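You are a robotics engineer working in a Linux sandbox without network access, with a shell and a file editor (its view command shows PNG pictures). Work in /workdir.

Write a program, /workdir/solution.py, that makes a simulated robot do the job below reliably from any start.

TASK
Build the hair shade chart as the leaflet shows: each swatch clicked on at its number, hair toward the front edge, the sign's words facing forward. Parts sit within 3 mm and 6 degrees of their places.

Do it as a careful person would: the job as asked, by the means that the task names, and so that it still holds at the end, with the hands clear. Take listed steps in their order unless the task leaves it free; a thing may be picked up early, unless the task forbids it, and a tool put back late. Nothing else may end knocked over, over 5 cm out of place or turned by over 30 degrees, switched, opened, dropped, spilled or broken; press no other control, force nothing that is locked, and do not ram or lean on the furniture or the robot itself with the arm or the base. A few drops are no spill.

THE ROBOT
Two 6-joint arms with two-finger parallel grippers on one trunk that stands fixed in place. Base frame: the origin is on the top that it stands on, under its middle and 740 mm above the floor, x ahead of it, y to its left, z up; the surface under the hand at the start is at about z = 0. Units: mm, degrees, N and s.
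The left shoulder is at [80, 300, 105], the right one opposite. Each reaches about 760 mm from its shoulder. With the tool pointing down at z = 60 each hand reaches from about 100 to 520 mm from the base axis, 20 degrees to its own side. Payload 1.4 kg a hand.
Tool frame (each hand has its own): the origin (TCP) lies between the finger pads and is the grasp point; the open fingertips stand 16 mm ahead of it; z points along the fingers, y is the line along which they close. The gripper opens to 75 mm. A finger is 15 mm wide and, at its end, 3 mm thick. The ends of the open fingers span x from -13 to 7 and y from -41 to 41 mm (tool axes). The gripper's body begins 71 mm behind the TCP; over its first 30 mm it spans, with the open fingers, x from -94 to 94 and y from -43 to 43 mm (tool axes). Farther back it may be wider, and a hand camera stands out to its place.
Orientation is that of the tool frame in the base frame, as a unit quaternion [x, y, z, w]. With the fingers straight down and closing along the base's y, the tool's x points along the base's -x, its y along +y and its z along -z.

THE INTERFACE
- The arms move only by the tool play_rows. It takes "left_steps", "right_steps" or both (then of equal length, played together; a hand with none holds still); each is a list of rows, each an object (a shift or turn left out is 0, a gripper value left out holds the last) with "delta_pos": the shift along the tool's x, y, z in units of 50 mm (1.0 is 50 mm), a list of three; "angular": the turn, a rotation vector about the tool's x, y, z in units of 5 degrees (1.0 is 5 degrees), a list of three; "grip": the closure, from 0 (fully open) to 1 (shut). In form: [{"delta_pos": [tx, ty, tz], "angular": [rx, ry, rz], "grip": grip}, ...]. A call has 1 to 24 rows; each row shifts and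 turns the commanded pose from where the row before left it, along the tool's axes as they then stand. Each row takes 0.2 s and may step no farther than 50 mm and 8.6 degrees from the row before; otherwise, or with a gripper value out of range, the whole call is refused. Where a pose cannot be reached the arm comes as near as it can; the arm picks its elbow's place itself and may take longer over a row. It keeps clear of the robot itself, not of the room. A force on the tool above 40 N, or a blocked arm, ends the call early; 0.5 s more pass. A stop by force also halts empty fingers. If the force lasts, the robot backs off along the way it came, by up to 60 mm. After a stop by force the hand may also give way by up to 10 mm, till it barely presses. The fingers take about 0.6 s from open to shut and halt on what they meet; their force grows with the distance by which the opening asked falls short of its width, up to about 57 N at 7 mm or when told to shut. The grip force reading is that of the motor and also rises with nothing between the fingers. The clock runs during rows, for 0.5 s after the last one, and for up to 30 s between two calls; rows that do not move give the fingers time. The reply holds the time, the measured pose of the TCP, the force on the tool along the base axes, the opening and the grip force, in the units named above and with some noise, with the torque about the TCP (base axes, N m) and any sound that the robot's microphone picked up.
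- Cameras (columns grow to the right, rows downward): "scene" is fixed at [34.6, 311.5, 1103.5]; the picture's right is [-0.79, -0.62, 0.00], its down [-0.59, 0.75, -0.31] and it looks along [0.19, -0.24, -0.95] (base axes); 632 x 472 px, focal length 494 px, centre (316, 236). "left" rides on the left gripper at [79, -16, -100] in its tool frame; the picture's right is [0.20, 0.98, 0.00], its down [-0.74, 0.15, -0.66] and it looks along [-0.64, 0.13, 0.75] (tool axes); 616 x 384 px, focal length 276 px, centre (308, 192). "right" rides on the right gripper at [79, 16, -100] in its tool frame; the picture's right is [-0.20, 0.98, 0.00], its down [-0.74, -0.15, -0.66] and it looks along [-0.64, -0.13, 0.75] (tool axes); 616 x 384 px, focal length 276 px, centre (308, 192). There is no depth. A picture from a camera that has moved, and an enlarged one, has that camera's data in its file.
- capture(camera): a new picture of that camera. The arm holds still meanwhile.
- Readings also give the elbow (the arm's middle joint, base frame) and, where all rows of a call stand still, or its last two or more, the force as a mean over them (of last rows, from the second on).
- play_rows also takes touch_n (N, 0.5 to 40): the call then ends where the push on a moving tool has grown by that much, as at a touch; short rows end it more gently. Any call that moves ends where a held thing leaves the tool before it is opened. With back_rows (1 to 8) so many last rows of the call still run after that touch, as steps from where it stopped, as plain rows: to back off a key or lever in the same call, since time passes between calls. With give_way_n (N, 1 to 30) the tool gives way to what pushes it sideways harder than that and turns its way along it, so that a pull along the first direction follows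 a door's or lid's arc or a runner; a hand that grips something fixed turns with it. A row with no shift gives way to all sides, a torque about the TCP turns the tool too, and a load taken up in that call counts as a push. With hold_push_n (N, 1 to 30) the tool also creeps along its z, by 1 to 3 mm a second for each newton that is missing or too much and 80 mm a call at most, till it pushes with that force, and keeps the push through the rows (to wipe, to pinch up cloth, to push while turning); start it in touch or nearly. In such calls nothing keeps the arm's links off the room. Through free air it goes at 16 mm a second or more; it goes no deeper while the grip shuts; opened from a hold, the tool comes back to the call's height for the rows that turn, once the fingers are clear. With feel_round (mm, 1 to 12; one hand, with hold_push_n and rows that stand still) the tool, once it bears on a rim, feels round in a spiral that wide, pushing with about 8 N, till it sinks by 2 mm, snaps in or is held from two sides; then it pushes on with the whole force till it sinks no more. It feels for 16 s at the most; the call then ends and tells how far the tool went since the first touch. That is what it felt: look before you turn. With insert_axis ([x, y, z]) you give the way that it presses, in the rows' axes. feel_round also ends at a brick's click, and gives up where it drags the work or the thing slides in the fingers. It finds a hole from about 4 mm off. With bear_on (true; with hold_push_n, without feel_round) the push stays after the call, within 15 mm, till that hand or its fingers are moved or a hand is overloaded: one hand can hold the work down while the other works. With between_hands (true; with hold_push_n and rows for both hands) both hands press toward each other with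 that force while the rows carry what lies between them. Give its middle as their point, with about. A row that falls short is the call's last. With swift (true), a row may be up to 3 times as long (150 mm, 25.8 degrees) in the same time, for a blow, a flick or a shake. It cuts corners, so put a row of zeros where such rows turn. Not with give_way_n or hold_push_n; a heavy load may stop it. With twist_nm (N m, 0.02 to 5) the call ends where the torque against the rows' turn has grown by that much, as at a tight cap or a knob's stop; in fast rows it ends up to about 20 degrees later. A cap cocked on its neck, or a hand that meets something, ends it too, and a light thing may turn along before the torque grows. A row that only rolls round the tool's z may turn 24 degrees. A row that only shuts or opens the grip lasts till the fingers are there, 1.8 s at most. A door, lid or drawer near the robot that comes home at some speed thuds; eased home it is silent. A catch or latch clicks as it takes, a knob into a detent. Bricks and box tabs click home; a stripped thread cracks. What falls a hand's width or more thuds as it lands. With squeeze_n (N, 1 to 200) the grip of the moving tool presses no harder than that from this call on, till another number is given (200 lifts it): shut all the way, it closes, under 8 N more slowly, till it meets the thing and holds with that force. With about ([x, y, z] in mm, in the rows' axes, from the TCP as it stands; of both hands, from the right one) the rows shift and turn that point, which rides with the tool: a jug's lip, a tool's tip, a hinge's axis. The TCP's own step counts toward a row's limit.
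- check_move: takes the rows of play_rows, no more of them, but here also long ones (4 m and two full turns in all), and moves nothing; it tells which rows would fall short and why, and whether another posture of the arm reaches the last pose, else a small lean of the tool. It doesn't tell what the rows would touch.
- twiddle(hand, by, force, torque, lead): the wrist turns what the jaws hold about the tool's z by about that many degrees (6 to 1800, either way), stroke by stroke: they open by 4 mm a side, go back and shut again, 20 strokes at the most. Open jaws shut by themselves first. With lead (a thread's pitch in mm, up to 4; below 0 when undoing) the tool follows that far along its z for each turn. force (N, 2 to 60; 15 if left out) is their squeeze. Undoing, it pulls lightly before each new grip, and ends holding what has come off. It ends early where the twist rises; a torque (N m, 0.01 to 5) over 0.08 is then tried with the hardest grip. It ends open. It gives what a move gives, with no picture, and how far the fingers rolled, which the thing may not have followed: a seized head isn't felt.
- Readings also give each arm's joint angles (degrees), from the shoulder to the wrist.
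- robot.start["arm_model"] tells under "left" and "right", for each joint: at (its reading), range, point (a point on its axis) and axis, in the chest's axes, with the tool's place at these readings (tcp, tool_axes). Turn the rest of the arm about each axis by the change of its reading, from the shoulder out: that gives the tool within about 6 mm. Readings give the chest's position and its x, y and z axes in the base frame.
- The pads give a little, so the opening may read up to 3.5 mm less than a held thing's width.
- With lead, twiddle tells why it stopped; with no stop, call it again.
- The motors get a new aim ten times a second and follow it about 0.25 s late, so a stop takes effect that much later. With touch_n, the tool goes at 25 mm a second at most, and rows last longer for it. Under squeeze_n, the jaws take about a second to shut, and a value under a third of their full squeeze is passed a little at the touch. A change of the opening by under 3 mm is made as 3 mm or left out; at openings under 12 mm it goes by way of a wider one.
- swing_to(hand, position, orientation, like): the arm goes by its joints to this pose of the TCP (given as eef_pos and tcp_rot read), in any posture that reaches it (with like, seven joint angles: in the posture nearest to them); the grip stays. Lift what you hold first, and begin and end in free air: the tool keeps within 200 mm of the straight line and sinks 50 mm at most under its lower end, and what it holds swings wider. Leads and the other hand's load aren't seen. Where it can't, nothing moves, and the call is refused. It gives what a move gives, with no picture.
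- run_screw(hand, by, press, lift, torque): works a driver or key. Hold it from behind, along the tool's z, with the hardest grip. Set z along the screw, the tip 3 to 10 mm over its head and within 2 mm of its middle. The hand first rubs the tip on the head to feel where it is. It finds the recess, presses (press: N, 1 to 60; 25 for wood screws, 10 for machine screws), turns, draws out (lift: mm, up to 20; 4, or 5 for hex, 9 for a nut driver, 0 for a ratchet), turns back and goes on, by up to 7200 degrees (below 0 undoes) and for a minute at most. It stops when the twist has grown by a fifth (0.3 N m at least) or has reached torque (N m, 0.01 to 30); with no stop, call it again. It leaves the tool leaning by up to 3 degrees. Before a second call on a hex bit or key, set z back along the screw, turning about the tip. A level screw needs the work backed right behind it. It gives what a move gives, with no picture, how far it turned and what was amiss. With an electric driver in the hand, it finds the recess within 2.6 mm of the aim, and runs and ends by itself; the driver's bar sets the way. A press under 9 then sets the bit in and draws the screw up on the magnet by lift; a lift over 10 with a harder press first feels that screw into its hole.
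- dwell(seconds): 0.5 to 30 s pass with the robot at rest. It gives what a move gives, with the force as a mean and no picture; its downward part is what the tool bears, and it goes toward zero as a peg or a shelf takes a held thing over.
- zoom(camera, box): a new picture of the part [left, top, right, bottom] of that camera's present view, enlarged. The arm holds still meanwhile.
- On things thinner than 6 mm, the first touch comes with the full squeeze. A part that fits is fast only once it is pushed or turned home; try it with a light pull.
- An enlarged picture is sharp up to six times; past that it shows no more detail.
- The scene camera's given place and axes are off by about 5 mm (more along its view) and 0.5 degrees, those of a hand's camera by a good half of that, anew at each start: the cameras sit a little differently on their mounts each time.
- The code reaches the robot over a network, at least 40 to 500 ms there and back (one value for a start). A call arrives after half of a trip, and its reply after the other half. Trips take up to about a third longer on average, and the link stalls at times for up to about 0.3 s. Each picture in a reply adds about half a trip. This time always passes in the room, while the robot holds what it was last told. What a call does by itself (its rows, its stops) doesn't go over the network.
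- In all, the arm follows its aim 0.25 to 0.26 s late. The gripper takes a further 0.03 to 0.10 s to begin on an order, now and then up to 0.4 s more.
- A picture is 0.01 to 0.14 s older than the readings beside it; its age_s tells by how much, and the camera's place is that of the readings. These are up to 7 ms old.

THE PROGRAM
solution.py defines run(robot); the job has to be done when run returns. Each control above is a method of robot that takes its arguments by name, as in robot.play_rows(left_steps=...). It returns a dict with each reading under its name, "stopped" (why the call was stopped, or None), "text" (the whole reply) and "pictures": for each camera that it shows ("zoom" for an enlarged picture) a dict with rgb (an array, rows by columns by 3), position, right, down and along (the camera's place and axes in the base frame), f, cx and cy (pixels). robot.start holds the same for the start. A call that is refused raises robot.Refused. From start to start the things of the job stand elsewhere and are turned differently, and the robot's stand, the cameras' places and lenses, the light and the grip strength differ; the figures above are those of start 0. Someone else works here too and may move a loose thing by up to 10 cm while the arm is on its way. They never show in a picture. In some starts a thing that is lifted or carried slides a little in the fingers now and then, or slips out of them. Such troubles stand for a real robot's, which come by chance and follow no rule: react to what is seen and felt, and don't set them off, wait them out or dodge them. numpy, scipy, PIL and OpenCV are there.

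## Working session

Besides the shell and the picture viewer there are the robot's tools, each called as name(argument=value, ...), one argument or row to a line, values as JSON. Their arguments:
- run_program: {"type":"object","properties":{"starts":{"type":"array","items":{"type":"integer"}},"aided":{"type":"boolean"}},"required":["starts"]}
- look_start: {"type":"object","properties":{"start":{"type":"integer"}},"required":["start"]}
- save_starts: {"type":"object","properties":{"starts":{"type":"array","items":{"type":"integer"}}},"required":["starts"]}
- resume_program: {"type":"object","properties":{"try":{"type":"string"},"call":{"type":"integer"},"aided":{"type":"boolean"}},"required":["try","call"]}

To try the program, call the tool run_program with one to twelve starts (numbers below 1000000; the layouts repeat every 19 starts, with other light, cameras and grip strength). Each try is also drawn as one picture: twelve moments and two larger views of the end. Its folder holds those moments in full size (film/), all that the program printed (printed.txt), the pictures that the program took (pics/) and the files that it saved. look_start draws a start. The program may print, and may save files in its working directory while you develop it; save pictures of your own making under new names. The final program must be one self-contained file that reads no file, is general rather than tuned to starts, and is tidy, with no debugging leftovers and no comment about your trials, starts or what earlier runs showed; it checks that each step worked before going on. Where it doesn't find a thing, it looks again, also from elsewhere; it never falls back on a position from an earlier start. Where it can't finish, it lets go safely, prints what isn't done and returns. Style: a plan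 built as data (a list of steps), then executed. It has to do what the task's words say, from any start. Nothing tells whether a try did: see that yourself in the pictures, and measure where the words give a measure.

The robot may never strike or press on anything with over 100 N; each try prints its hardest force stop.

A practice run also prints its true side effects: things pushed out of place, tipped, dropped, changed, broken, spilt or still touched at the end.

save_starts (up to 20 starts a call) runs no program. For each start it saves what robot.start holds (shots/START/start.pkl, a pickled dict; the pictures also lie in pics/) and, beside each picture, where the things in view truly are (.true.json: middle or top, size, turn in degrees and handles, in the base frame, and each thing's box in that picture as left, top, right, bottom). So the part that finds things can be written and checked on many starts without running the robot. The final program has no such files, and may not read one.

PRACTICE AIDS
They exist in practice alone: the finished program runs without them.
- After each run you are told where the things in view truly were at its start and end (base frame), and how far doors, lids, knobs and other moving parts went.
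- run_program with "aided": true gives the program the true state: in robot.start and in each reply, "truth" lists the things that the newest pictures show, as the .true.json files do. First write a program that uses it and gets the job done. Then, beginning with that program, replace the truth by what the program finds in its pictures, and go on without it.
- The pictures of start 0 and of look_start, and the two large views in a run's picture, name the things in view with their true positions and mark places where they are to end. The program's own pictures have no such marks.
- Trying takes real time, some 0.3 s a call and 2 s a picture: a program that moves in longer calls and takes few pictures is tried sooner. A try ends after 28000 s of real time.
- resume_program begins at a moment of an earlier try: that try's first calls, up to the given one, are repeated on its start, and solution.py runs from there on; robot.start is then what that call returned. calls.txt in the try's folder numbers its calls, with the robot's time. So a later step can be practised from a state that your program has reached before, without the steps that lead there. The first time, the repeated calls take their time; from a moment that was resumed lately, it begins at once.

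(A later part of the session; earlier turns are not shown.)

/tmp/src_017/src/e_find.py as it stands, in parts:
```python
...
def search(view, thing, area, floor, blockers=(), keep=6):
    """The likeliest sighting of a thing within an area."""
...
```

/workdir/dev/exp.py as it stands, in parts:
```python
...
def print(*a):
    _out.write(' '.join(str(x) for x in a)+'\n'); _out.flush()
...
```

```bash
cd /workdir && awk '$1>=182 && $1<=262' runs/017_start32/out.txt | grep -v confirm | cut -c1-220 | head -90
```

```text
182 371 == CHECKPOINT swatch 7.0 real 942 cpu 102
182 371  move right 0.15 True [402.69 -10.59 20.2 ] 0 0 grip [ 0.26 0. -0.97] [-4. 0. 9.5]
184 373   look right False [-0.51 -0.54 0.06 0.11 0.03 -0.04] sigma [1.2 1.23 1.14 0.31 0.31 0.3 ] 0.59 1898
184 373   lying swatch 7.0 [-0.83 -1.4 0.5 0.87 0.07 -0.4 ] [0.77 0.88 0.49]
185 378    settle [ 0.06 1.55 0.13 -0.21 -0.18 0.05] [ 0.14 0.11 -0.14 -0.24 0.17 0.16] [ 0. 0.09 0.34 -0.4 -0. -0.15]
186 379   width 18.4
190 386   look right True [-0.17 -0.12 0.41 -0. -0.12 -0.11] sigma [1.48 1.5 1.29 0.36 0.36 0.34] 0.75 731
190 386   in hand swatch 7.0 [ 1.89 0.17 0.07 0.02 -1.37 0.03] [0.13 0.84 0.46]
192 390    settle [ 0.67 0.49 1.25 -0.06 0.12 -0.05] [-0.03 -0.11 -0.13 0.18 0.12 0. ] [ 0.05 0.13 0.29 -0.48 0.06 -0.09]
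193 390   look right True [-0.87 -0.64 0.36 -0.02 -0.15 0.1 ] sigma [1.15 1.17 1.11 0.31 0.32 0.3 ] 0.76 682
193 390   in hand swatch 7.0 [ 1.89 0.07 0.32 -0.03 -0.3 0.12] [0.13 0.78 0.46]
194 390   aim [0. 0.] [[-1.4 1. -1.74]]
195 393    settle [ 1.87 -0.65 2.06 0.32 0.19 -0.07] [-0.09 -0.09 -0.39 0.11 -0.14 -0.08] [ 0.04 0.09 0.24 -0.42 0.1 -0.09]
195 393   aim [0. 0.] [[-1.35 -0.77 -2.49]]
196 396    settle [ 1.27 -0.23 0.25 0.34 0.32 0.04] [-0.09 -0.24 0.29 -0.54 -0.08 -0.21] [ 0.01 0.06 0.04 -0.38 0.05 -0.12]
196 396   aim [0. 0.] [[-1.28 -0.37 -0.6 ]]
197 398    settle [ 1.33 -0.22 2.2 0.08 0.34 -0.15] [ 0.02 -0.24 -0.16 0.08 0.16 0.11] [-0.02 -0.03 0.16 -0.7 0.02 -0.19]
197 398   aim [0. 0.] [[-0.84 -0.26 -2.5 ]]
198 401    settle [ 0.85 -0.24 -0.03 -0.05 0.22 -0.25] [ 0.01 0.01 -0.06 -0.1 0.18 0.23] [-0.02 -0.11 0.1 -0.67 0.08 -0.15]
199 404   DOWN [[-2.43 0.29 3.51]] [-0.1 1. 3.6]
200 408    settle [ 0.12 0.14 -1.47 0.07 -0.02 -0.15] [-0.09 0.05 0.25 -0.34 -0.08 0.06] [-0.02 -0.1 0.08 -0.71 0.14 -0.07]
201 408   look right True [-1.09 -0.98 0.17 0.15 -0.17 0.11] sigma [1.08 1.1 1.06 0.29 0.3 0.28] 0.76 689
201 408   in hand swatch 7.0 [2. 0.07 0.55 0. 0.13 0.08] [0.14 0.79 0.42]
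202 408   aim [0. 0.] [[-1.18 0.78 0.89]]
203 411    settle [ 1.59 0.56 0.89 -0.12 0.26 0.24] [-0.04 0.03 -0.33 0.17 0.25 -0.31] [-0.05 -0.09 0.17 -0.87 0.11 -0.05]
203 411   aim [0. 0.] [[-1.39 0.6 -1.3 ]]
204 414    settle [ 0.91 -1.13 -0.19 0.05 0.26 -0.13] [ 0.08 0.1 -0.16 -0.16 0.14 0.16] [-0.06 -0.08 0.02 -0.8 0.2 -0.18]
204 414   aim [0. 0.] [[-1.02 -1.14 -0.09]]
205 416    settle [ 1.9 0.31 -0.96 0.14 0.24 -0.37] [-0.22 0. 0.12 -0.44 0.01 0.11] [-0.04 -0.04 -0.04 -0.86 0.25 -0.13]
205 416   aim [0. 0.] [[-2.17 0.26 0.4 ]]
206 419    settle [ 1.35 -0.92 1.87 0.19 0.25 0.08] [ 0.04 -0.06 -0.37 0.12 0.01 -0.1 ] [-0.11 -0.04 -0. -0.9 0.25 -0.09]
207 422   DOWN [[-2.02 -0.43 5.32]] [-2.2 -1.1 3.4]
208 425    settle [ 1.47 -0.03 -2.72 -0.28 0.39 -0.08] [-0. 0.32 0. -0.45 0.47 0.05] [-0.1 -0.06 -0.18 -0.86 0.26 -0.12]
209 425   look right True [-1.02 -1.1 0.08 0.1 -0.18 0.11] sigma [1.04 1.05 1.03 0.28 0.29 0.27] 0.76 693
209 425   in hand swatch 7.0 [ 1.97 0.18 0.58 -0.03 0.26 0.07] [0.13 0.79 0.44]
210 425   aim [1.4 0. ] [[-2.53 0.63 2.06]]
211 429    settle [ 2.01 0.02 -1. 0.04 0.66 -0.18] [-0.05 -0.17 0.41 -0.8 0.38 0.04] [-0.1 0.08 -0.18 -0.9 0.52 -0.1 ]
211 429   aim [1.4 0. ] [[-2.44 0.01 0.36]]
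212 432    settle [ 2.39 -0.76 0.34 0.16 0.54 -0.08] [-0.03 -0.04 -0.12 -0.38 0.22 -0.03] [-0.12 0.02 0.03 -0.9 0.71 -0.09]
212 432   aim [1.4 0. ] [[-2.42 -0.82 -1.03]]
213 434    settle [ 2.55 -1.76 1.1 0.72 0.74 -0.28] [-0.05 -0.46 0.42 -1.02 -0.1 0.05] [-0.12 0. -0.01 -0.9 0.79 -0.1 ]
213 434   aim [1.4 0. ] [[-2.44 -2.04 -1.82]]
214 436    settle [ 2.42 -2.63 0.32 0.27 0.55 -0.1 ] [ 0.13 0.2 -0.51 -0.28 0.16 0.12] [-0.14 -0.26 0.21 -0.9 0.76 -0.08]
215 440   DOWN [[-1.09 -2.37 6.99]] [-1.3 0.3 4.7]
216 442    settle [-0.59 -2.79 -1.79 0.45 -0.05 -0.25] [ 0.12 0.19 0.13 -0.56 -0.36 0.33] [-0.1 -0.19 -0.08 -0.9 0.81 -0.04]
217 442   look right True [-0.56 -0.66 0.28 0.01 -0.09 0.07] sigma [1.02 1.03 1.01 0.28 0.28 0.27] 0.77 669
217 442   in hand swatch 7.0 [ 2. 0.17 0.5 -0.01 0.25 0.08] [0.12 0.8 0.45]
218 442   aim [-1.4 0. ] [[ 0.22 -3.15 2.23]]
219 446    settle [-0.5 -1.94 0.02 0.48 -0.1 0.14] [ 0.08 0.01 0.02 -0.25 -0.41 -0.1 ] [-0.06 -0.12 -0.04 -0.9 0.64 0.11]
219 446   aim [-1.4 0. ] [[ 0.52 -2.12 0.12]]
220 448    settle [-0.64 -1.44 -0.99 0.12 0.15 -0.03] [ 0.18 -0. 0.27 -0.44 0.05 0.17] [-0.03 -0.11 -0.03 -0.9 0.42 0.07]
220 448   aim [-1.4 0. ] [[ 0.3 -1.48 1.11]]
221 451    settle [-0.07 -0.76 -0.39 0.12 -0.08 0.08] [ 0.02 0.13 -0.12 -0.02 -0.14 -0.06] [ 0.03 -0.12 0.08 -0.9 0.43 0.13]
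221 451   aim [-1.4 0. ] [[-0.01 -0.8 0.41]]
222 453    settle [ 0.26 -0.25 1.18 0.12 -0.08 0.08] [-0.02 -0.01 -0.26 0.25 -0.15 -0.1 ] [ 0.04 -0.07 0.03 -0.9 0.38 0.11]
223 457   DOWN [[-2.34 0.34 3.51]] [0.2 0.7 2.5]
224 460    settle [ 1.48 0.39 -0.12 0.12 0.36 -0.15] [-0.12 -0.2 0.28 -0.47 0.12 -0.03] [ 0.03 -0.07 -0.06 -0.81 0.33 0.08]
225 460   look right True [-0.02 0.36 -0.06 0.01 -0.18 0.05] sigma [0.98 1. 0.98 0.27 0.27 0.26] 0.74 680
225 460   in hand swatch 7.0 [1.91 0.08 0.52 0.02 0.19 0.06] [0.14 0.78 0.43]
226 460   aim [0. 1.4] [[-1.05 -0.62 -0.48]]
227 464    settle [ 0.42 -1.44 0.75 0.28 0.29 0.05] [ 0.12 -0.16 0.09 -0.32 -0.01 -0. ] [-0.01 -0.14 0.05 -0.9 0.37 0.07]
227 464   aim [0. 1.4] [[-0.32 -1.55 -0.87]]
228 466    settle [ 0.43 -1.34 0.67 0.16 0.07 0.07] [ 0.09 0.1 -0.32 0.08 -0.06 -0. ] [ 0.03 -0.19 0.08 -0.9 0.37 0.07]
228 466   aim [0. 1.4] [[-0.26 -1.4 -0.77]]
229 469    settle [ 0.41 -0.78 -0.69 0.27 0.28 -0.06] [ 0.01 -0.17 0.43 -0.66 -0.02 0.01] [ 0.07 -0.16 -0.06 -0.87 0.35 0.07]
229 469   aim [0. 1.4] [[-0.68 -0.88 0.53]]
230 471    settle [ 1.33 -1.05 2.41 0.26 -0.06 0.04] [-0.04 0.11 -0.78 0.54 -0.26 -0.1 ] [ 0.07 -0.22 0.17 -0.9 0.34 0.07]
231 474   DOWN [[-1.42 -0.12 5.54]] [-1.6 -2.1 3. ]
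232 478    settle [-0. 0.19 -1.83 -0.09 0.32 -0.12] [ 0.04 -0.11 0.6 -0.68 0.29 0.13] [ 0.06 -0.18 -0.34 -0.58 0.25 0.03]
233 478   look right True [-0.45 -0.7 0.12 0.12 -0.13 0.08] sigma [0.97 0.98 0.97 0.26 0.27 0.26] 0.75 689
233 478   in hand swatch 7.0 [1.98 0.06 0.56 0.01 0.4 0.06] [0.13 0.78 0.41]
234 478   aim [ 0. -1.4] [[-1.14 1.25 1.7 ]]
235 482    settle [ 1.02 0.01 -0.02 -0.06 0.28 0.15] [ 0.02 0.01 -0.07 -0.12 0.23 -0.17] [ 0.07 -0.22 0.03 -0.9 0.37 0.08]
235 482   aim [ 0. -1.4] [[-1.09 0.04 -0.28]]
236 484    settle [ 1.58 0.29 0.54 0.03 0.39 -0.09] [-0.06 -0.15 0.05 -0.23 0.22 -0.02] [ 0.08 -0.22 0. -0.9 0.45 0.02]
236 484   aim [ 0. -1.4] [[-1.52 0.29 -0.98]]
237 486    settle [ 1.11 -0.46 1.28 -0.08 0.4 0.04] [ 0.11 -0.09 -0.2 0.04 0.34 0.03] [ 0.06 -0.27 0.02 -0.9 0.52 0.01]
237 486   aim [ 0. -1.4] [[-0.87 -0.43 -1.58]]
238 489    settle [ 0.45 -0.6 -1.23 0.14 0.38 -0.11] [ 0.04 -0.15 0.5 -0.74 0.15 0.08] [ 0.1 -0.3 -0.05 -0.89 0.68 0.02]
239 492   DOWN [[-1.7 -0.76 5.91]] [-1.6 0.3 3.3]
240 496    settle [ 3.24 -1.24 -1.07 0.38 0.47 -0.14] [-0.17 0.19 -0.23 -0.61 -0.02 -0.13] [ 0.11 -0.35 0.24 -0.9 0.73 0.05]
241 496   look right True [-0.7 -0.9 0.19 0.1 -0.14 0.1 ] sigma [0.96 0.97 0.96 0.26 0.26 0.25] 0.75 673
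241 496   in hand swatch 7.0 [1.95 0.07 0.57 0.02 0.41 0.07] [0.13 0.79 0.42]
242 496   aim [2.8 0. ] [[-3.9 -1.07 0.11]]
243 499    settle [ 3.84 -1. 0.51 0.26 0.64 -0.26] [-0.13 0.07 -0.42 -0.35 0.18 0.01] [ 0.05 -0.29 0.16 -0.9 0.73 0.01]
243 499   aim [2.8 0. ] [[-3.8 -1.09 -1.59]]
244 502    settle [ 3.38 -1.59 -0.73 0.26 0.75 -0.25] [-0.04 0.09 -0.14 -0.73 0.27 0.09] [ 0. -0.26 -0.06 -0.9 0.79 0.01]
244 502   aim [2.8 0. ] [[-3.73 -1.69 -0.28]]
245 504    settle [ 3.36 -1.7 -0.73 0.39 0.74 -0.16] [-0.06 0.03 -0.05 -0.84 0.16 -0.04] [-0.01 -0.23 -0.11 -0.9 0.9 0.04]
245 504   aim [2.8 0. ] [[-3.7 -1.84 -0.28]]
```

```bash
cd /workdir/runs/017_start32 && ls s01[89]* s02[0-6]* && python - <<'E'
import cv2,numpy as np
fs=['s0201_held.jpg','s0209_held.jpg','s0217_held.jpg']
import glob
fs=sorted(glob.glob('s019*_held.jpg'))[:1]+fs
ims=[]
for f in fs:
    im=cv2.imread(f); print(f, im.shape)
    ims.append(cv2.resize(im[120:340,150:450],None,fx=2.5,fy=2.5,interpolation=cv2.INTER_CUBIC))
cv2.imwrite('/workdir/v/a.png',np.vstack([np.hstack(ims[:2]),np.hstack(ims[2:4])]))
E
```

```text
s0184_lying.jpg
s0190_held.jpg
s0193_held.jpg
s0201_held.jpg
s0209_held.jpg
s0217_held.jpg
s0225_held.jpg
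s0233_held.jpg
s0241_held.jpg
s0249_held.jpg
s0190_held.jpg (384, 616, 3)
s0201_held.jpg (384, 616, 3)
s0209_held.jpg (384, 616, 3)
s0217_held.jpg (384, 616, 3)
```

View /workdir/v/a.png

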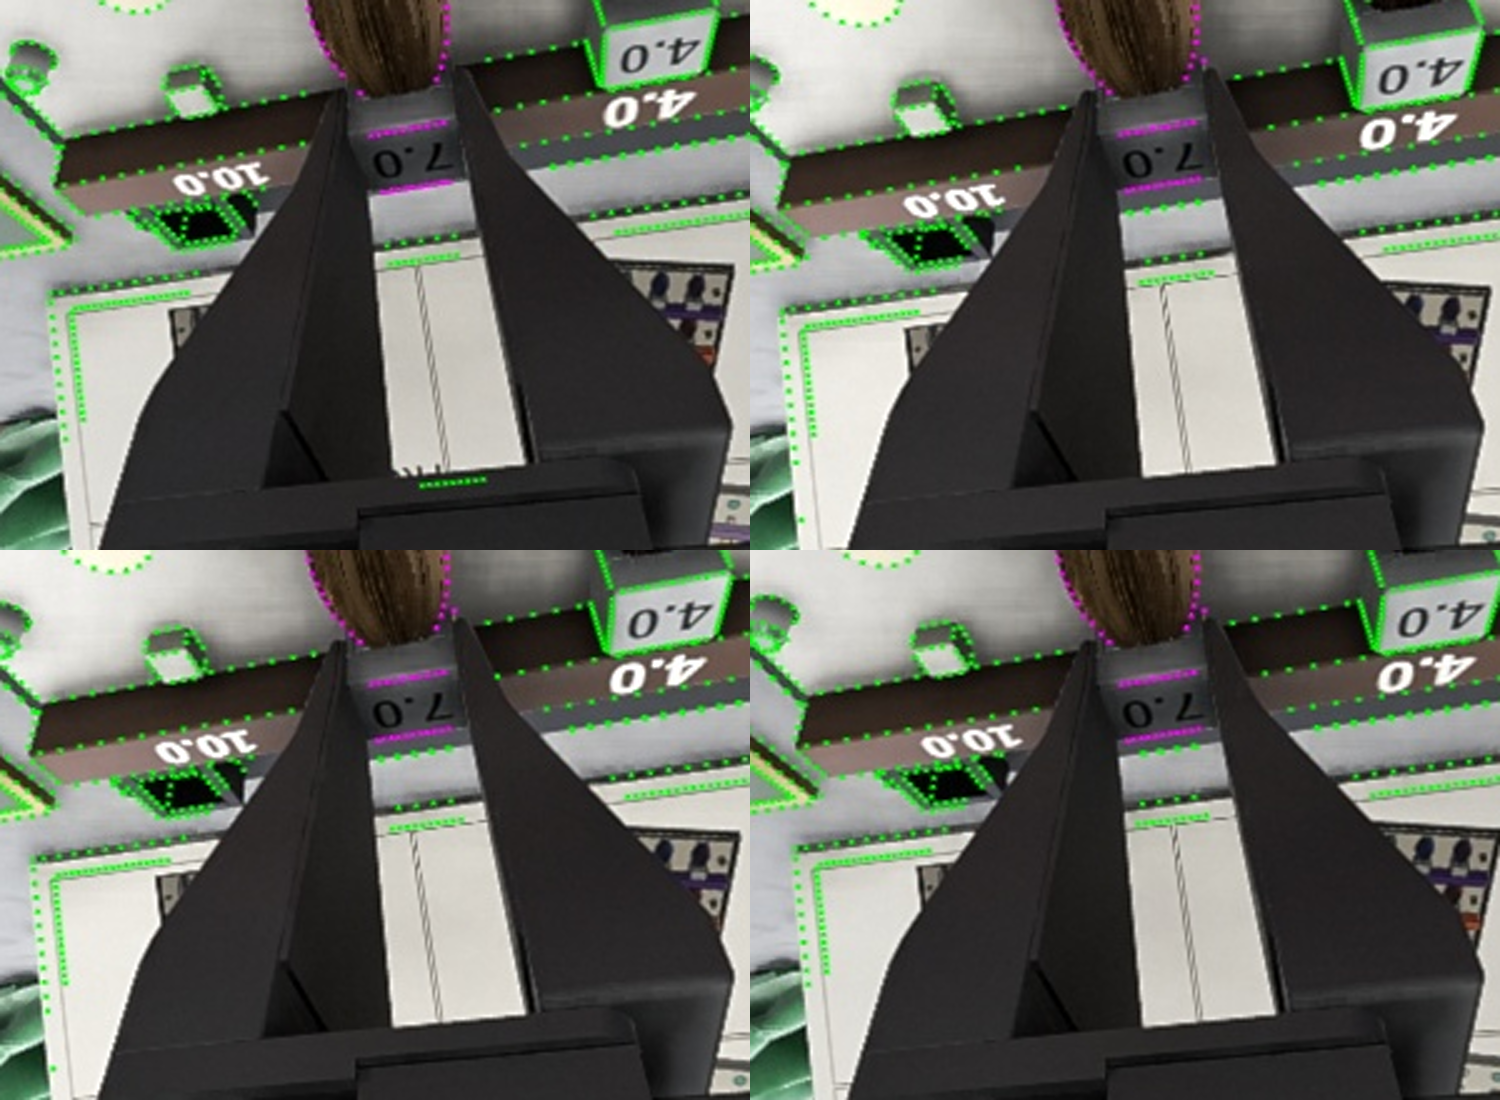

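```bash
cd /workdir && cat > dev/downs.py <<'E'
import re,sys,glob
for d in sorted(sum((glob.glob('/workdir/runs/%s_*'%a) for a in sys.argv[1:]),[])):
    try: L=open(d+'/out.txt').read().splitlines()
    except: continue
    print('==',d)
    cur=None
    for l in L:
        if ' move ' in l: mv=re.sub(r'.*move (\w+).*grip (\[.*?\]).*',r'\1 \2',l); hs=[]
        if 'in hand' in l:
            m=re.search(r'in hand (.*?) \[(.*?)\] \[(.*?)\]',l); name=m.group(1); v=[float(x) for x in m.group(2).split()]; hs.append('(%.1f %.1f %.1f|%.2f)'%(v[0],v[2],v[4],float(m.group(3).split()[1])))
        if 'slid?' in l or 'SLID' in l: hs.append(l.split(None,2)[2])
        if 'DOWN' in l:
            print(l.split()[0],name,mv,' '.join(hs),'->',re.search(r'\[\[.*?\]\]',l).group(0)); hs=[]
E
python dev/downs.py 017 | grep -E "==|swatch" | cut -c1-170 | head -130
```

```text
== /workdir/runs/017_start32
132 swatch 1.0 right [ 0.38 0. -0.92] (0.2 -0.1 -0.7|0.80) (0.6 -0.1 -0.1|0.83) -> [[-0.44 -0.87 0.78]]
165 swatch 4.0 right [ 0.26 0. -0.97] (-0.4 -0.2 -0.3|0.84) (-0.5 0.0 0.0|0.86) -> [[-0.53 -0.2 0.85]]
199 swatch 7.0 right [ 0.26 0. -0.97] (1.9 0.1 -1.4|0.84) (1.9 0.3 -0.3|0.78) -> [[-2.43 0.29 3.51]]
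207 swatch 7.0 right [ 0.26 0. -0.97] (2.0 0.6 0.1|0.79) -> [[-2.02 -0.43 5.32]]
215 swatch 7.0 right [ 0.26 0. -0.97] (2.0 0.6 0.3|0.79) -> [[-1.09 -2.37 6.99]]
223 swatch 7.0 right [ 0.26 0. -0.97] (2.0 0.5 0.2|0.80) -> [[-2.34 0.34 3.51]]
231 swatch 7.0 right [ 0.26 0. -0.97] (1.9 0.5 0.2|0.78) -> [[-1.42 -0.12 5.54]]
239 swatch 7.0 right [ 0.26 0. -0.97] (2.0 0.6 0.4|0.78) -> [[-1.7 -0.76 5.91]]
247 swatch 7.0 right [ 0.26 0. -0.97] (1.9 0.6 0.4|0.79) -> [[-1.17 -1.03 6.01]]
255 swatch 7.0 right [ 0.26 0. -0.97] (1.9 0.5 0.3|0.80) -> [[-2.64 0.77 2.98]]
298 swatch 7.0 right [ 0.5 0. -0.87] (1.2 0.7 -0.0|0.80) (1.5 0.3 -0.5|0.79) -> [[-2.53 0.18 5.26]]
306 swatch 7.0 right [ 0.5 0. -0.87] (0.3 0.2 0.7|0.80) -> [[-2.03 0.17 5.96]]
314 swatch 7.0 right [ 0.5 0. -0.87] (1.4 0.4 -0.1|0.84) -> [[-3.06 -0.35 5. ]]
322 swatch 7.0 right [ 0.5 0. -0.87] (0.2 0.1 0.3|0.84) -> [[-2.11 -0.7 5.81]]
330 swatch 7.0 right [ 0.5 0. -0.87] (0.7 0.4 1.3|0.76) -> [[-2.49 0.3 5.34]]
338 swatch 7.0 right [ 0.5 0. -0.87] (1.2 0.3 0.3|0.80) -> [[-2.81 -1.04 5.14]]
346 swatch 7.0 right [ 0.5 0. -0.87] (0.3 0.2 0.7|0.82) -> [[-1.88 -0.86 6.02]]
354 swatch 7.0 right [ 0.5 0. -0.87] (1.2 0.4 0.3|0.78) -> [[-2.86 -0.71 4.89]]
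394 swatch 7.0 right [ 0. 0. -1.] (-1.2 0.6 -0.4|0.77) (-0.6 -0.3 -0.5|0.76) -> [[-0.76 0.69 1.32]]
413 swatch 10.0 right [ 0.13 0. -0.99] (-0.4 -0.1 -0.1|0.81) (-1.5 -0.4 0.3|0.83) -> [[-0.4 0.59 4.6 ]]
417 swatch 10.0 right [ 0.13 0. -0.99] (-0.6 0.6 0.2|0.83) -> [[-0.2 0.41 0.85]]
455 swatch 5.6 right [ 0.13 0. -0.99] (0.2 -0.3 -0.9|0.86) (0.3 -0.2 -0.6|0.83) -> [[0.12 0.46 0.67]]
486 swatch 6.4 right [ 0.26 0. -0.97] (-0.9 0.3 -0.5|0.78) (-0.5 -0.1 0.0|0.87) -> [[-0.29 -0.11 3.49]]
490 swatch 6.4 right [ 0.26 0. -0.97] (-0.5 -0.2 -0.4|0.82) -> [[ 0.57 -0.09 0.7 ]]
510 swatch 8.3 right [ 0.13 0. -0.99] (1.2 -0.3 -1.0|0.82) (1.3 -0.1 -0.7|0.81) -> [[-0.18 0.92 0.26]]
528 swatch 9.5 right [ 0.13 0. -0.99] (-0.5 -0.0 1.0|0.80) (-0.0 0.4 -0.5|0.88) -> [[0.1 0.87 0.19]]
594 swatch V2 right [ 0.13 0. -0.99] (0.1 0.0 0.8|0.87) (0.9 0.4 -0.5|0.83) -> [[-0.68 0.57 0.44]]
625 swatch B1 right [ 0.26 0. -0.97] (0.8 0.1 -0.9|0.82) (0.2 -0.3 0.3|0.86) -> [[-0.08 0.69 1.33]]
645 swatch T3 right [ 0.13 0. -0.99] (0.9 1.1 0.6|0.58) slid? swatch T3 [-0.32 -0.32 2.82 0.12 3.13 -0.07] [0.6 0.69 0.16] SLID (-0.0 0.2 -0.6|0.79) -> [[-0.1 0.51 -0.8 ]
666 swatch S1 right [ 0.13 0. -0.99] (0.8 0.2 -0.8|0.84) (1.0 0.1 -0.7|0.87) -> [[-0.7 0.6 0.35]]
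== /workdir/runs/017_start39
130 swatch 1.0 left [ 0.13 0. -0.99] (-0.1 -0.2 -0.5|0.89) (0.1 -0.3 -0.3|0.84) -> [[-0.24 -0.49 -0.17]]
163 swatch 4.0 left [ 0.13 0. -0.99] (-1.0 0.1 -0.7|0.86) (-0.4 -0.3 -0.4|0.77) -> [[ 0.13 -0.91 -0.45]]
183 swatch 7.0 left [ 0.13 0. -0.99] (-0.2 -0.3 -0.5|0.86) (-0.1 -0.4 -0.5|0.80) -> [[-0.33 -0.15 0.43]]
205 swatch 10.0 left [ 0.13 0. -0.99] (0.7 0.5 0.5|0.74) (0.7 -0.1 0.3|0.74) -> [[ 0.21 -0.76 0.48]]
241 swatch 5.6 left [ 0.38 0. -0.92] (-0.5 -0.4 -0.7|0.80) (-0.3 -0.7 -1.1|0.85) -> [[ 0.34 -0.8 4.04]]
246 swatch 5.6 left [ 0.38 0. -0.92] (-0.4 -0.5 -0.8|0.78) -> [[ 0.09 -0.74 0.99]]
279 swatch 6.4 left [ 0.26 0. -0.97] (0.2 -0.4 0.2|0.89) (-0.0 -0.6 -0.4|0.85) -> [[ 0.36 -0.57 0.65]]
298 swatch 8.3 right [ 0.26 0. -0.97] (0.0 -0.3 -0.6|0.82) (0.1 -0.2 -0.5|0.77) -> [[-0.69 0.85 0.48]]
316 swatch 9.5 right [ 0.13 0. -0.99] (-0.8 -0.2 1.1|0.78) (-1.3 -0.1 0.8|0.77) -> [[0.55 0.54 1.17]]
353 swatch V2 left [ 0.5 0. -0.87] (-0.6 -0.8 0.2|0.88) (-0.7 -0.8 -0.0|0.89) -> [[ 1.48 -1.19 0.18]]
373 swatch B1 right [ 0.13 0. -0.99] (-0.7 0.4 -0.7|0.76) (-0.2 -0.2 -0.6|0.80) -> [[0.76 0.18 0.14]]
392 swatch T3 left [ 0.26 0. -0.97] (-0.4 0.3 -0.7|0.81) (-0.0 -0.4 -0.8|0.84) -> [[ 0.07 -0.31 0.43]]
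412 swatch S1 right [ 0.13 0. -0.99] (-1.0 -0.1 -0.6|0.81) (-0.6 -0.6 -0.4|0.81) -> [[-0.53 1.3 0.68]]
== /workdir/runs/017_start40
132 swatch 1.0 left [ 0.13 0. -0.99] (-1.5 -0.3 0.2|0.74) (-1.0 -1.1 -0.0|0.84) -> [[ 0.78 -0.01 1.32]]
151 swatch 4.0 right [ 0.38 0. -0.92] (0.1 -0.3 -0.5|0.82) (0.1 -0.5 -0.7|0.87) -> [[ 0.41 -0.13 0.42]]
171 swatch 7.0 right [ 0.26 0. -0.97] (0.5 0.2 -0.8|0.81) (-0.0 -0.9 -0.5|0.81) -> [[ 1.18 -0.21 1.02]]
190 swatch 10.0 right [ 0.13 0. -0.99] (0.6 -0.2 0.5|0.79) (0.4 -0.0 0.8|0.81) -> [[0.55 0.27 0.71]]
231 swatch 5.6 right [ 0.38 0. -0.92] (0.2 -0.1 -0.6|0.79) (0.6 -0.3 -0.2|0.88) -> [[-0.63 0.88 0.39]]
303 swatch 6.4 right [ 0.26 0. -0.97] (-0.1 -0.1 0.3|0.80) (0.8 -0.5 -0.9|0.81) -> [[-0.15 0.65 -0.35]]
321 swatch 8.3 right [ 0.13 0. -0.99] (0.4 0.3 -0.9|0.81) (-0.2 -0.4 0.6|0.82) -> [[-0.35 1.82 0.29]]
343 swatch 9.5 right [ 0.13 0. -0.99] (0.4 0.3 0.6|0.80) (0.7 0.6 -0.9|0.86) -> [[ 0.22 1.66 -0.34]]
393 swatch V2 right [ 0.38 0. -0.92] (0.1 -0.2 -0.8|0.82) (0.3 -0.3 -0.8|0.80) -> [[ 1.06 -0.18 0.99]]
414 swatch B1 right [-0.13 0. -0.99] (-0.3 0.9 -0.5|0.72) (1.3 -0.7 0.3|0.69) -> [[ 0.29 -0.16 0.28]]
437 swatch T3 right [ 0.13 0. -0.99] (0.6 -0.3 -0.7|0.87) (0.6 -0.1 -0.4|0.89) -> [[-1.07 0.09 -0.25]]
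455 swatch S1 right [ 0.13 0. -0.99] (-0.6 -0.3 -0.6|0.85) (-0.4 -0.2 -0.3|0.87) -> [[-0.93 1.36 0.41]]
== /workdir/runs/017_start44
132 swatch 1.0 left [ 0.13 0. -0.99] (-0.8 0.3 0.6|0.75) (0.2 0.1 -0.3|0.82) -> [[ 0.14 -0.66 0.12]]
152 swatch 4.0 right [ 0.38 0. -0.92] (-0.1 0.2 -0.9|0.76) (0.4 -0.5 -1.2|0.82) -> [[-0.4 -0.16 3.89]]
158 swatch 4.0 right [ 0.38 0. -0.92] (0.5 -0.6 -1.3|0.78) -> [[-0.15 0.22 4.09]]
163 swatch 4.0 right [ 0.38 0. -0.92] (-0.6 -0.5 0.4|0.80) -> [[ 0.69 -0.24 1.07]]
182 swatch 7.0 right [ 0.26 0. -0.97] (-0.4 -0.1 -0.1|0.83) (0.9 -0.0 -0.6|0.76) -> [[0.38 0.4 0.74]]
202 swatch 10.0 right [ 0.13 0. -0.99] (0.1 -0.2 0.8|0.75) (0.0 0.1 0.9|0.78) -> [[0.71 1.19 0. ]]
242 swatch 5.6 right [ 0.38 0. -0.92] (-0.4 -0.1 -0.6|0.82) (-0.3 -0.2 -0.4|0.77) -> [[ 0.24 -0.13 3.8 ]]
246 swatch 5.6 right [ 0.38 0. -0.92] (0.1 -0.5 -0.8|0.83) -> [[-0.18 0.34 1.04]]
276 swatch 6.4 right [ 0.13 0. -0.99] (0.5 -0.2 -1.0|0.84) (0.6 0.0 -0.3|0.85) -> [[0.28 0.04 0.77]]
296 swatch 8.3 right [ 0.13 0. -0.99] (0.5 -0.1 0.6|0.81) (1.1 0.2 -0.5|0.76) -> [[-1.54 -0.06 -0.61]]
313 swatch 9.5 right [ 0.13 0. -0.99] (0.6 0.1 0.9|0.82) (0.8 0.6 -0.8|0.83) -> [[-1.02 0.37 0.33]]
353 swatch V2 right [ 0. 0. -1.] (0.7 0.2 -0.6|0.88) (-0.1 -0.5 0.6|0.82) -> [[0.57 0.29 1.14]]
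371 swatch B1 right [ 0.13 0. -0.99] (-0.6 -0.1 0.3|0.84) (-0.3 -1.1 -0.2|0.89) -> [[0.05 0.35 0.96]]
390 swatch T3 right [ 0.13 0. -0.99] (0.7 -0.1 -0.8|0.87) (0.9 -0.2 -0.8|0.84) -> [[-0.58 0.86 -0.85]]
407 swatch S1 right [ 0.5 0. -0.87] (-1.0 -0.5 0.2|0.81) (-0.8 -0.7 0.1|0.83) -> [[0.73 0.13 0.56]]
== /workdir/runs/017_start47
161 swatch 1.0 right [ 0.5 0. -0.87] (0.5 -0.2 0.3|0.90) (0.6 -0.5 0.2|0.93) -> [[ 1.33 0.23 -0.54]]
182 swatch 4.0 right [ 0.5 0. -0.87] (0.6 0.0 -0.6|0.79) (0.7 -0.1 -0.7|0.75) -> [[-0.14 0.35 0.16]]
201 swatch 7.0 right [ 0.26 0. -0.97] (0.7 -0.0 -0.6|0.77) (0.3 -0.2 0.9|0.68) -> [[0.26 0.55 0.35]]
221 swatch 10.0 left [ 0.13 0. -0.99] (-0.9 0.2 -0.2|0.76) (-1.1 -0.8 0.7|0.83) -> [[ 0.56 -0.29 0.03]]
255 swatch 5.6 left [ 0.26 0. -0.97] (0.3 -0.8 -0.6|0.82) (0.5 -0.4 -0.2|0.79) -> [[0.32 0.16 0.41]]
276 swatch 6.4 right [ 0.26 0. -0.97] (-0.2 0.5 -0.1|0.68) (-0.1 0.2 -0.4|0.75) -> [[0.86 0.16 0.04]]
295 swatch 8.3 right [ 0.13 0. -0.99] (0.5 -0.4 0.5|0.78) (1.2 -0.2 -1.0|0.79) -> [[ 0.26 0.74 -0.19]]
316 swatch 9.5 right [ 0.13 0. -0.99] (-2.0 0.4 0.9|0.77) (-3.3 -1.1 -0.3|0.78) -> [[1.43 1.02 1.66]]
350 swatch V2 right [ 0.38 0. -0.92] (0.4 0.5 0.7|0.77) (0.1 -0.5 -1.1|0.77) -> [[-0.5 0.85 0.59]]
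394 swatch V2 right [ 0.26 0. -0.97] (-0.1 0.1 -0.5|0.84) (-0.1 0.1 -0.4|0.84) -> [[-1.41 -0.67 0.23]]
419 swatch V2 right [ 0.13 0. -0.99] (0.8 -0.3 -0.9|0.85) (0.9 -0.3 -0.9|0.82) -> [[ 0.08 0.92 10.32]]
427 swatch V2 right [ 0.13 0. -0.99] (0.9 -0.2 -0.8|0.83) -> [[-1.38 -0.64 -0.17]]
448 swatch V2 right [ 0.13 0. -0.99] (0.7 0.3 -0.7|0.86) (0.8 0.3 -0.6|0.87) -> [[-0.67 0.76 11.19]]
452 swatch V2 right [ 0.13 0. -0.99] (0.8 0.3 -0.6|0.86) -> [[-0.72 1.05 11.11]]
456 swatch V2 right [ 0.13 0. -0.99] (0.8 0.3 -0.7|0.88) -> [[ 1.26 0.62 11.18]]
464 swatch V2 right [ 0.13 0. -0.99] (0.8 0.3 -0.6|0.87) -> [[-0.41 0.81 10.84]]
472 swatch V2 right [ 0.13 0. -0.99] (1.0 0.1 -0.8|0.84) -> [[-1.49 0.48 -0.55]]
497 swatch V2 right [ 0.13 0. -0.99] (-0.2 -0.4 -0.5|0.89) (-0.2 -0.3 -0.6|0.87) -> [[-1.05 -0.19 -0.59]]
521 swatch V2 right [ 0.13 0. -0.99] (0.1 0.2 -0.4|0.87) (0.3 0.1 -0.6|0.87) -> [[-1.55 -1.26 11.41]]
529 swatch V2 right [ 0.13 0. -0.99] (0.4 -0.0 -0.6|0.88) -> [[-2.67 0.21 3.62]]
537 swatch V2 right [ 0.13 0. -0.99] (-0.3 -0.1 0.7|0.82) -> [[-2.31 0.45 1.38]]
561 swatch V2 right [ 0.13 0. -0.99] (-0.0 0.1 -0.1|0.87) (0.1 -0.1 -0.1|0.88) -> [[-0.76 0.38 3.18]]
569 swatch V2 right [ 0.13 0. -0.99] (-0.2 -0.2 -0.5|0.84) -> [[0.36 0.53 0.79]]
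589 swatch B1 right [ 0.38 0. -0.92] (-0.2 -0.5 -0.2|0.79) (0.4 -0.3 -0.8|0.81) -> [[0.11 0.67 0.48]]
609 swatch T3 right [ 0.13 0. -0.99] (0.8 -0.2 -0.6|0.82) (1.1 -0.1 -0.5|0.84) -> [[-0.08 1. -0.1 ]]
629 swatch S1 right [ 0.13 0. -0.99] (1.1 -0.0 -0.5|0.77) (1.2 0.2 -0.0|0.78) -> [[-0.15 0.23 0.19]]
```

```bash
cd /workdir && for s in 32 39 40 44 47; do grep CHECKPOINT runs/017_start$s/out.txt | tail -1; done; awk '$1>=255 && $1<=300' runs/017_start32/out.txt | grep -v -E "confirm" | cut -c1-200 | head -40; cd runs/017_start32; python - <<'E'
import cv2,numpy as np,glob
fs=sorted(glob.glob('s02[6-9]*_[lh]*.jpg'))[:3]+sorted(glob.glob('s03[6-9]*_[lh]*.jpg'))[:3]
print(fs)
ims=[cv2.resize(cv2.imread(f)[60:300,150:450],None,fx=2,fy=2,interpolation=cv2.INTER_CUBIC) for f in fs]
cv2.imwrite('/workdir/v/a.png',np.vstack([np.hstack(ims[:3]),np.hstack(ims[3:6])]))
E
```

```text
870 1808 == CHECKPOINT end real 4945 cpu 305
777 1656 == CHECKPOINT end real 4030 cpu 415
628 1348 == CHECKPOINT end real 3396 cpu 232
581 1105 == CHECKPOINT end real 2869 cpu 232
765 1484 == CHECKPOINT end real 4145 cpu 250
255 527   DOWN [[-2.64 0.77 2.98]] [ 0. -0.1 3.9]
255 527 SETBACK it does not go in
261 540 == CHECKPOINT swatch 7.0 real 1535 cpu 109
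278 556   chart [ 0.14 -0.06 0. 0. 0. -0.02] 0.66 2554
280 572  move right 0.65 True [402.81 -10.68 20.2 ] 0 0 grip [ 0.5 0. -0.87] [-4. 0. 9.5]
283 578   look right False [-0.64 0.5 0.07 0. -0.06 -0.29] sigma [1.53 1.53 1.42 0.39 0.38 0.39] 0.6 2242
283 578   lying swatch 7.0 [-0.43 -4.07 -1.37 0.18 0.03 -0.5 ] [0.7 0.79 0.56]
284 583    settle [ 0.18 0.63 -0.03 -0.18 -0.09 0.03] [ 0.11 -0.1 0.04 -0.23 0.02 0.2 ] [0. 0. 0. 0. 0. 0.]
285 584   width 18.4
289 591   look right True [ 1.32 1.33 0.09 -0.02 -0.05 -0.14] sigma [1.71 1.72 1.57 0.4 0.4 0.42] 0.73 622
289 591   in hand swatch 7.0 [ 1.18 0.01 0.67 -0.01 -0.04 -0.01] [0.15 0.8 0.08]
291 595    settle [ 1.76 0.09 0.12 0.07 0.07 -0. ] [-0.15 0.06 -0.29 0.07 -0.06 -0.19] [ 0.04 -0.03 0.02 -0.08 0.01 0.07]
292 595   look right True [-0.54 -0.54 0.16 0.01 -0.06 0.08] sigma [1.2 1.23 1.19 0.34 0.34 0.32] 0.7 589
292 595   in hand swatch 7.0 [ 1.47 -0.01 0.26 -0.02 -0.49 -0.01] [0.14 0.79 0.05]
293 595   aim [0. 0.] [[-2.6 0.83 -1.02]]
294 599    settle [ 2.85 -0.47 0.24 -0.18 0.51 -0.27] [-0.01 0.12 -0.42 0.01 0.47 0.16] [-0.02 -0.01 -0.1 -0.06 -0.01 0. ]
294 599   aim [0. 0.] [[-2.53 -0.4 -1.7 ]]
295 601    settle [ 2.25 -1.06 0.1 0.29 0.48 -0.28] [-0.05 -0.11 0.03 -0.54 0.08 0.02] [-0.02 0.03 -0.33 -0.05 0.25 0.06]
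295 601   aim [0. 0.] [[-2.08 -1.18 -1.27]]
296 604    settle [ 2.47 -0.55 0.3 0.25 0.62 -0.03] [-0.04 -0.21 0.15 -0.63 0.2 -0.25] [-0.04 -0.01 -0.32 -0.38 0.28 0.07]
296 604   aim [0. 0.] [[-2.21 -0.64 -1.58]]
297 606    settle [ 2.08 -0.27 -0.37 0.13 0.38 0. ] [-0.1 0. -0.05 -0.38 0.11 -0.24] [-0.05 -0.08 -0.27 -0.77 0.35 -0.02]
298 610   DOWN [[-2.53 0.18 5.26]] [-3.1 -0.4 2.7]
299 613    settle [ 1.95 0.69 -1.06 -0.18 0.29 -0.26] [-0.17 0.12 -0.12 -0.17 0.26 0.05] [-0.08 -0.08 -0.29 -0.9 0.39 -0.1 ]
300 613   look right True [-0.39 -0.58 0.4 0.11 -0.11 0.1 ] sigma [1.08 1.09 1.08 0.3 0.31 0.29] 0.72 585
300 613   in hand swatch 7.0 [ 0.27 -0. 0.19 0. 0.66 -0.03] [0.14 0.8 0.28]
['s0283_lying.jpg', 's0289_held.jpg', 's0292_held.jpg', 's0382_lying.jpg', 's0388_held.jpg', 's0391_held.jpg']
```

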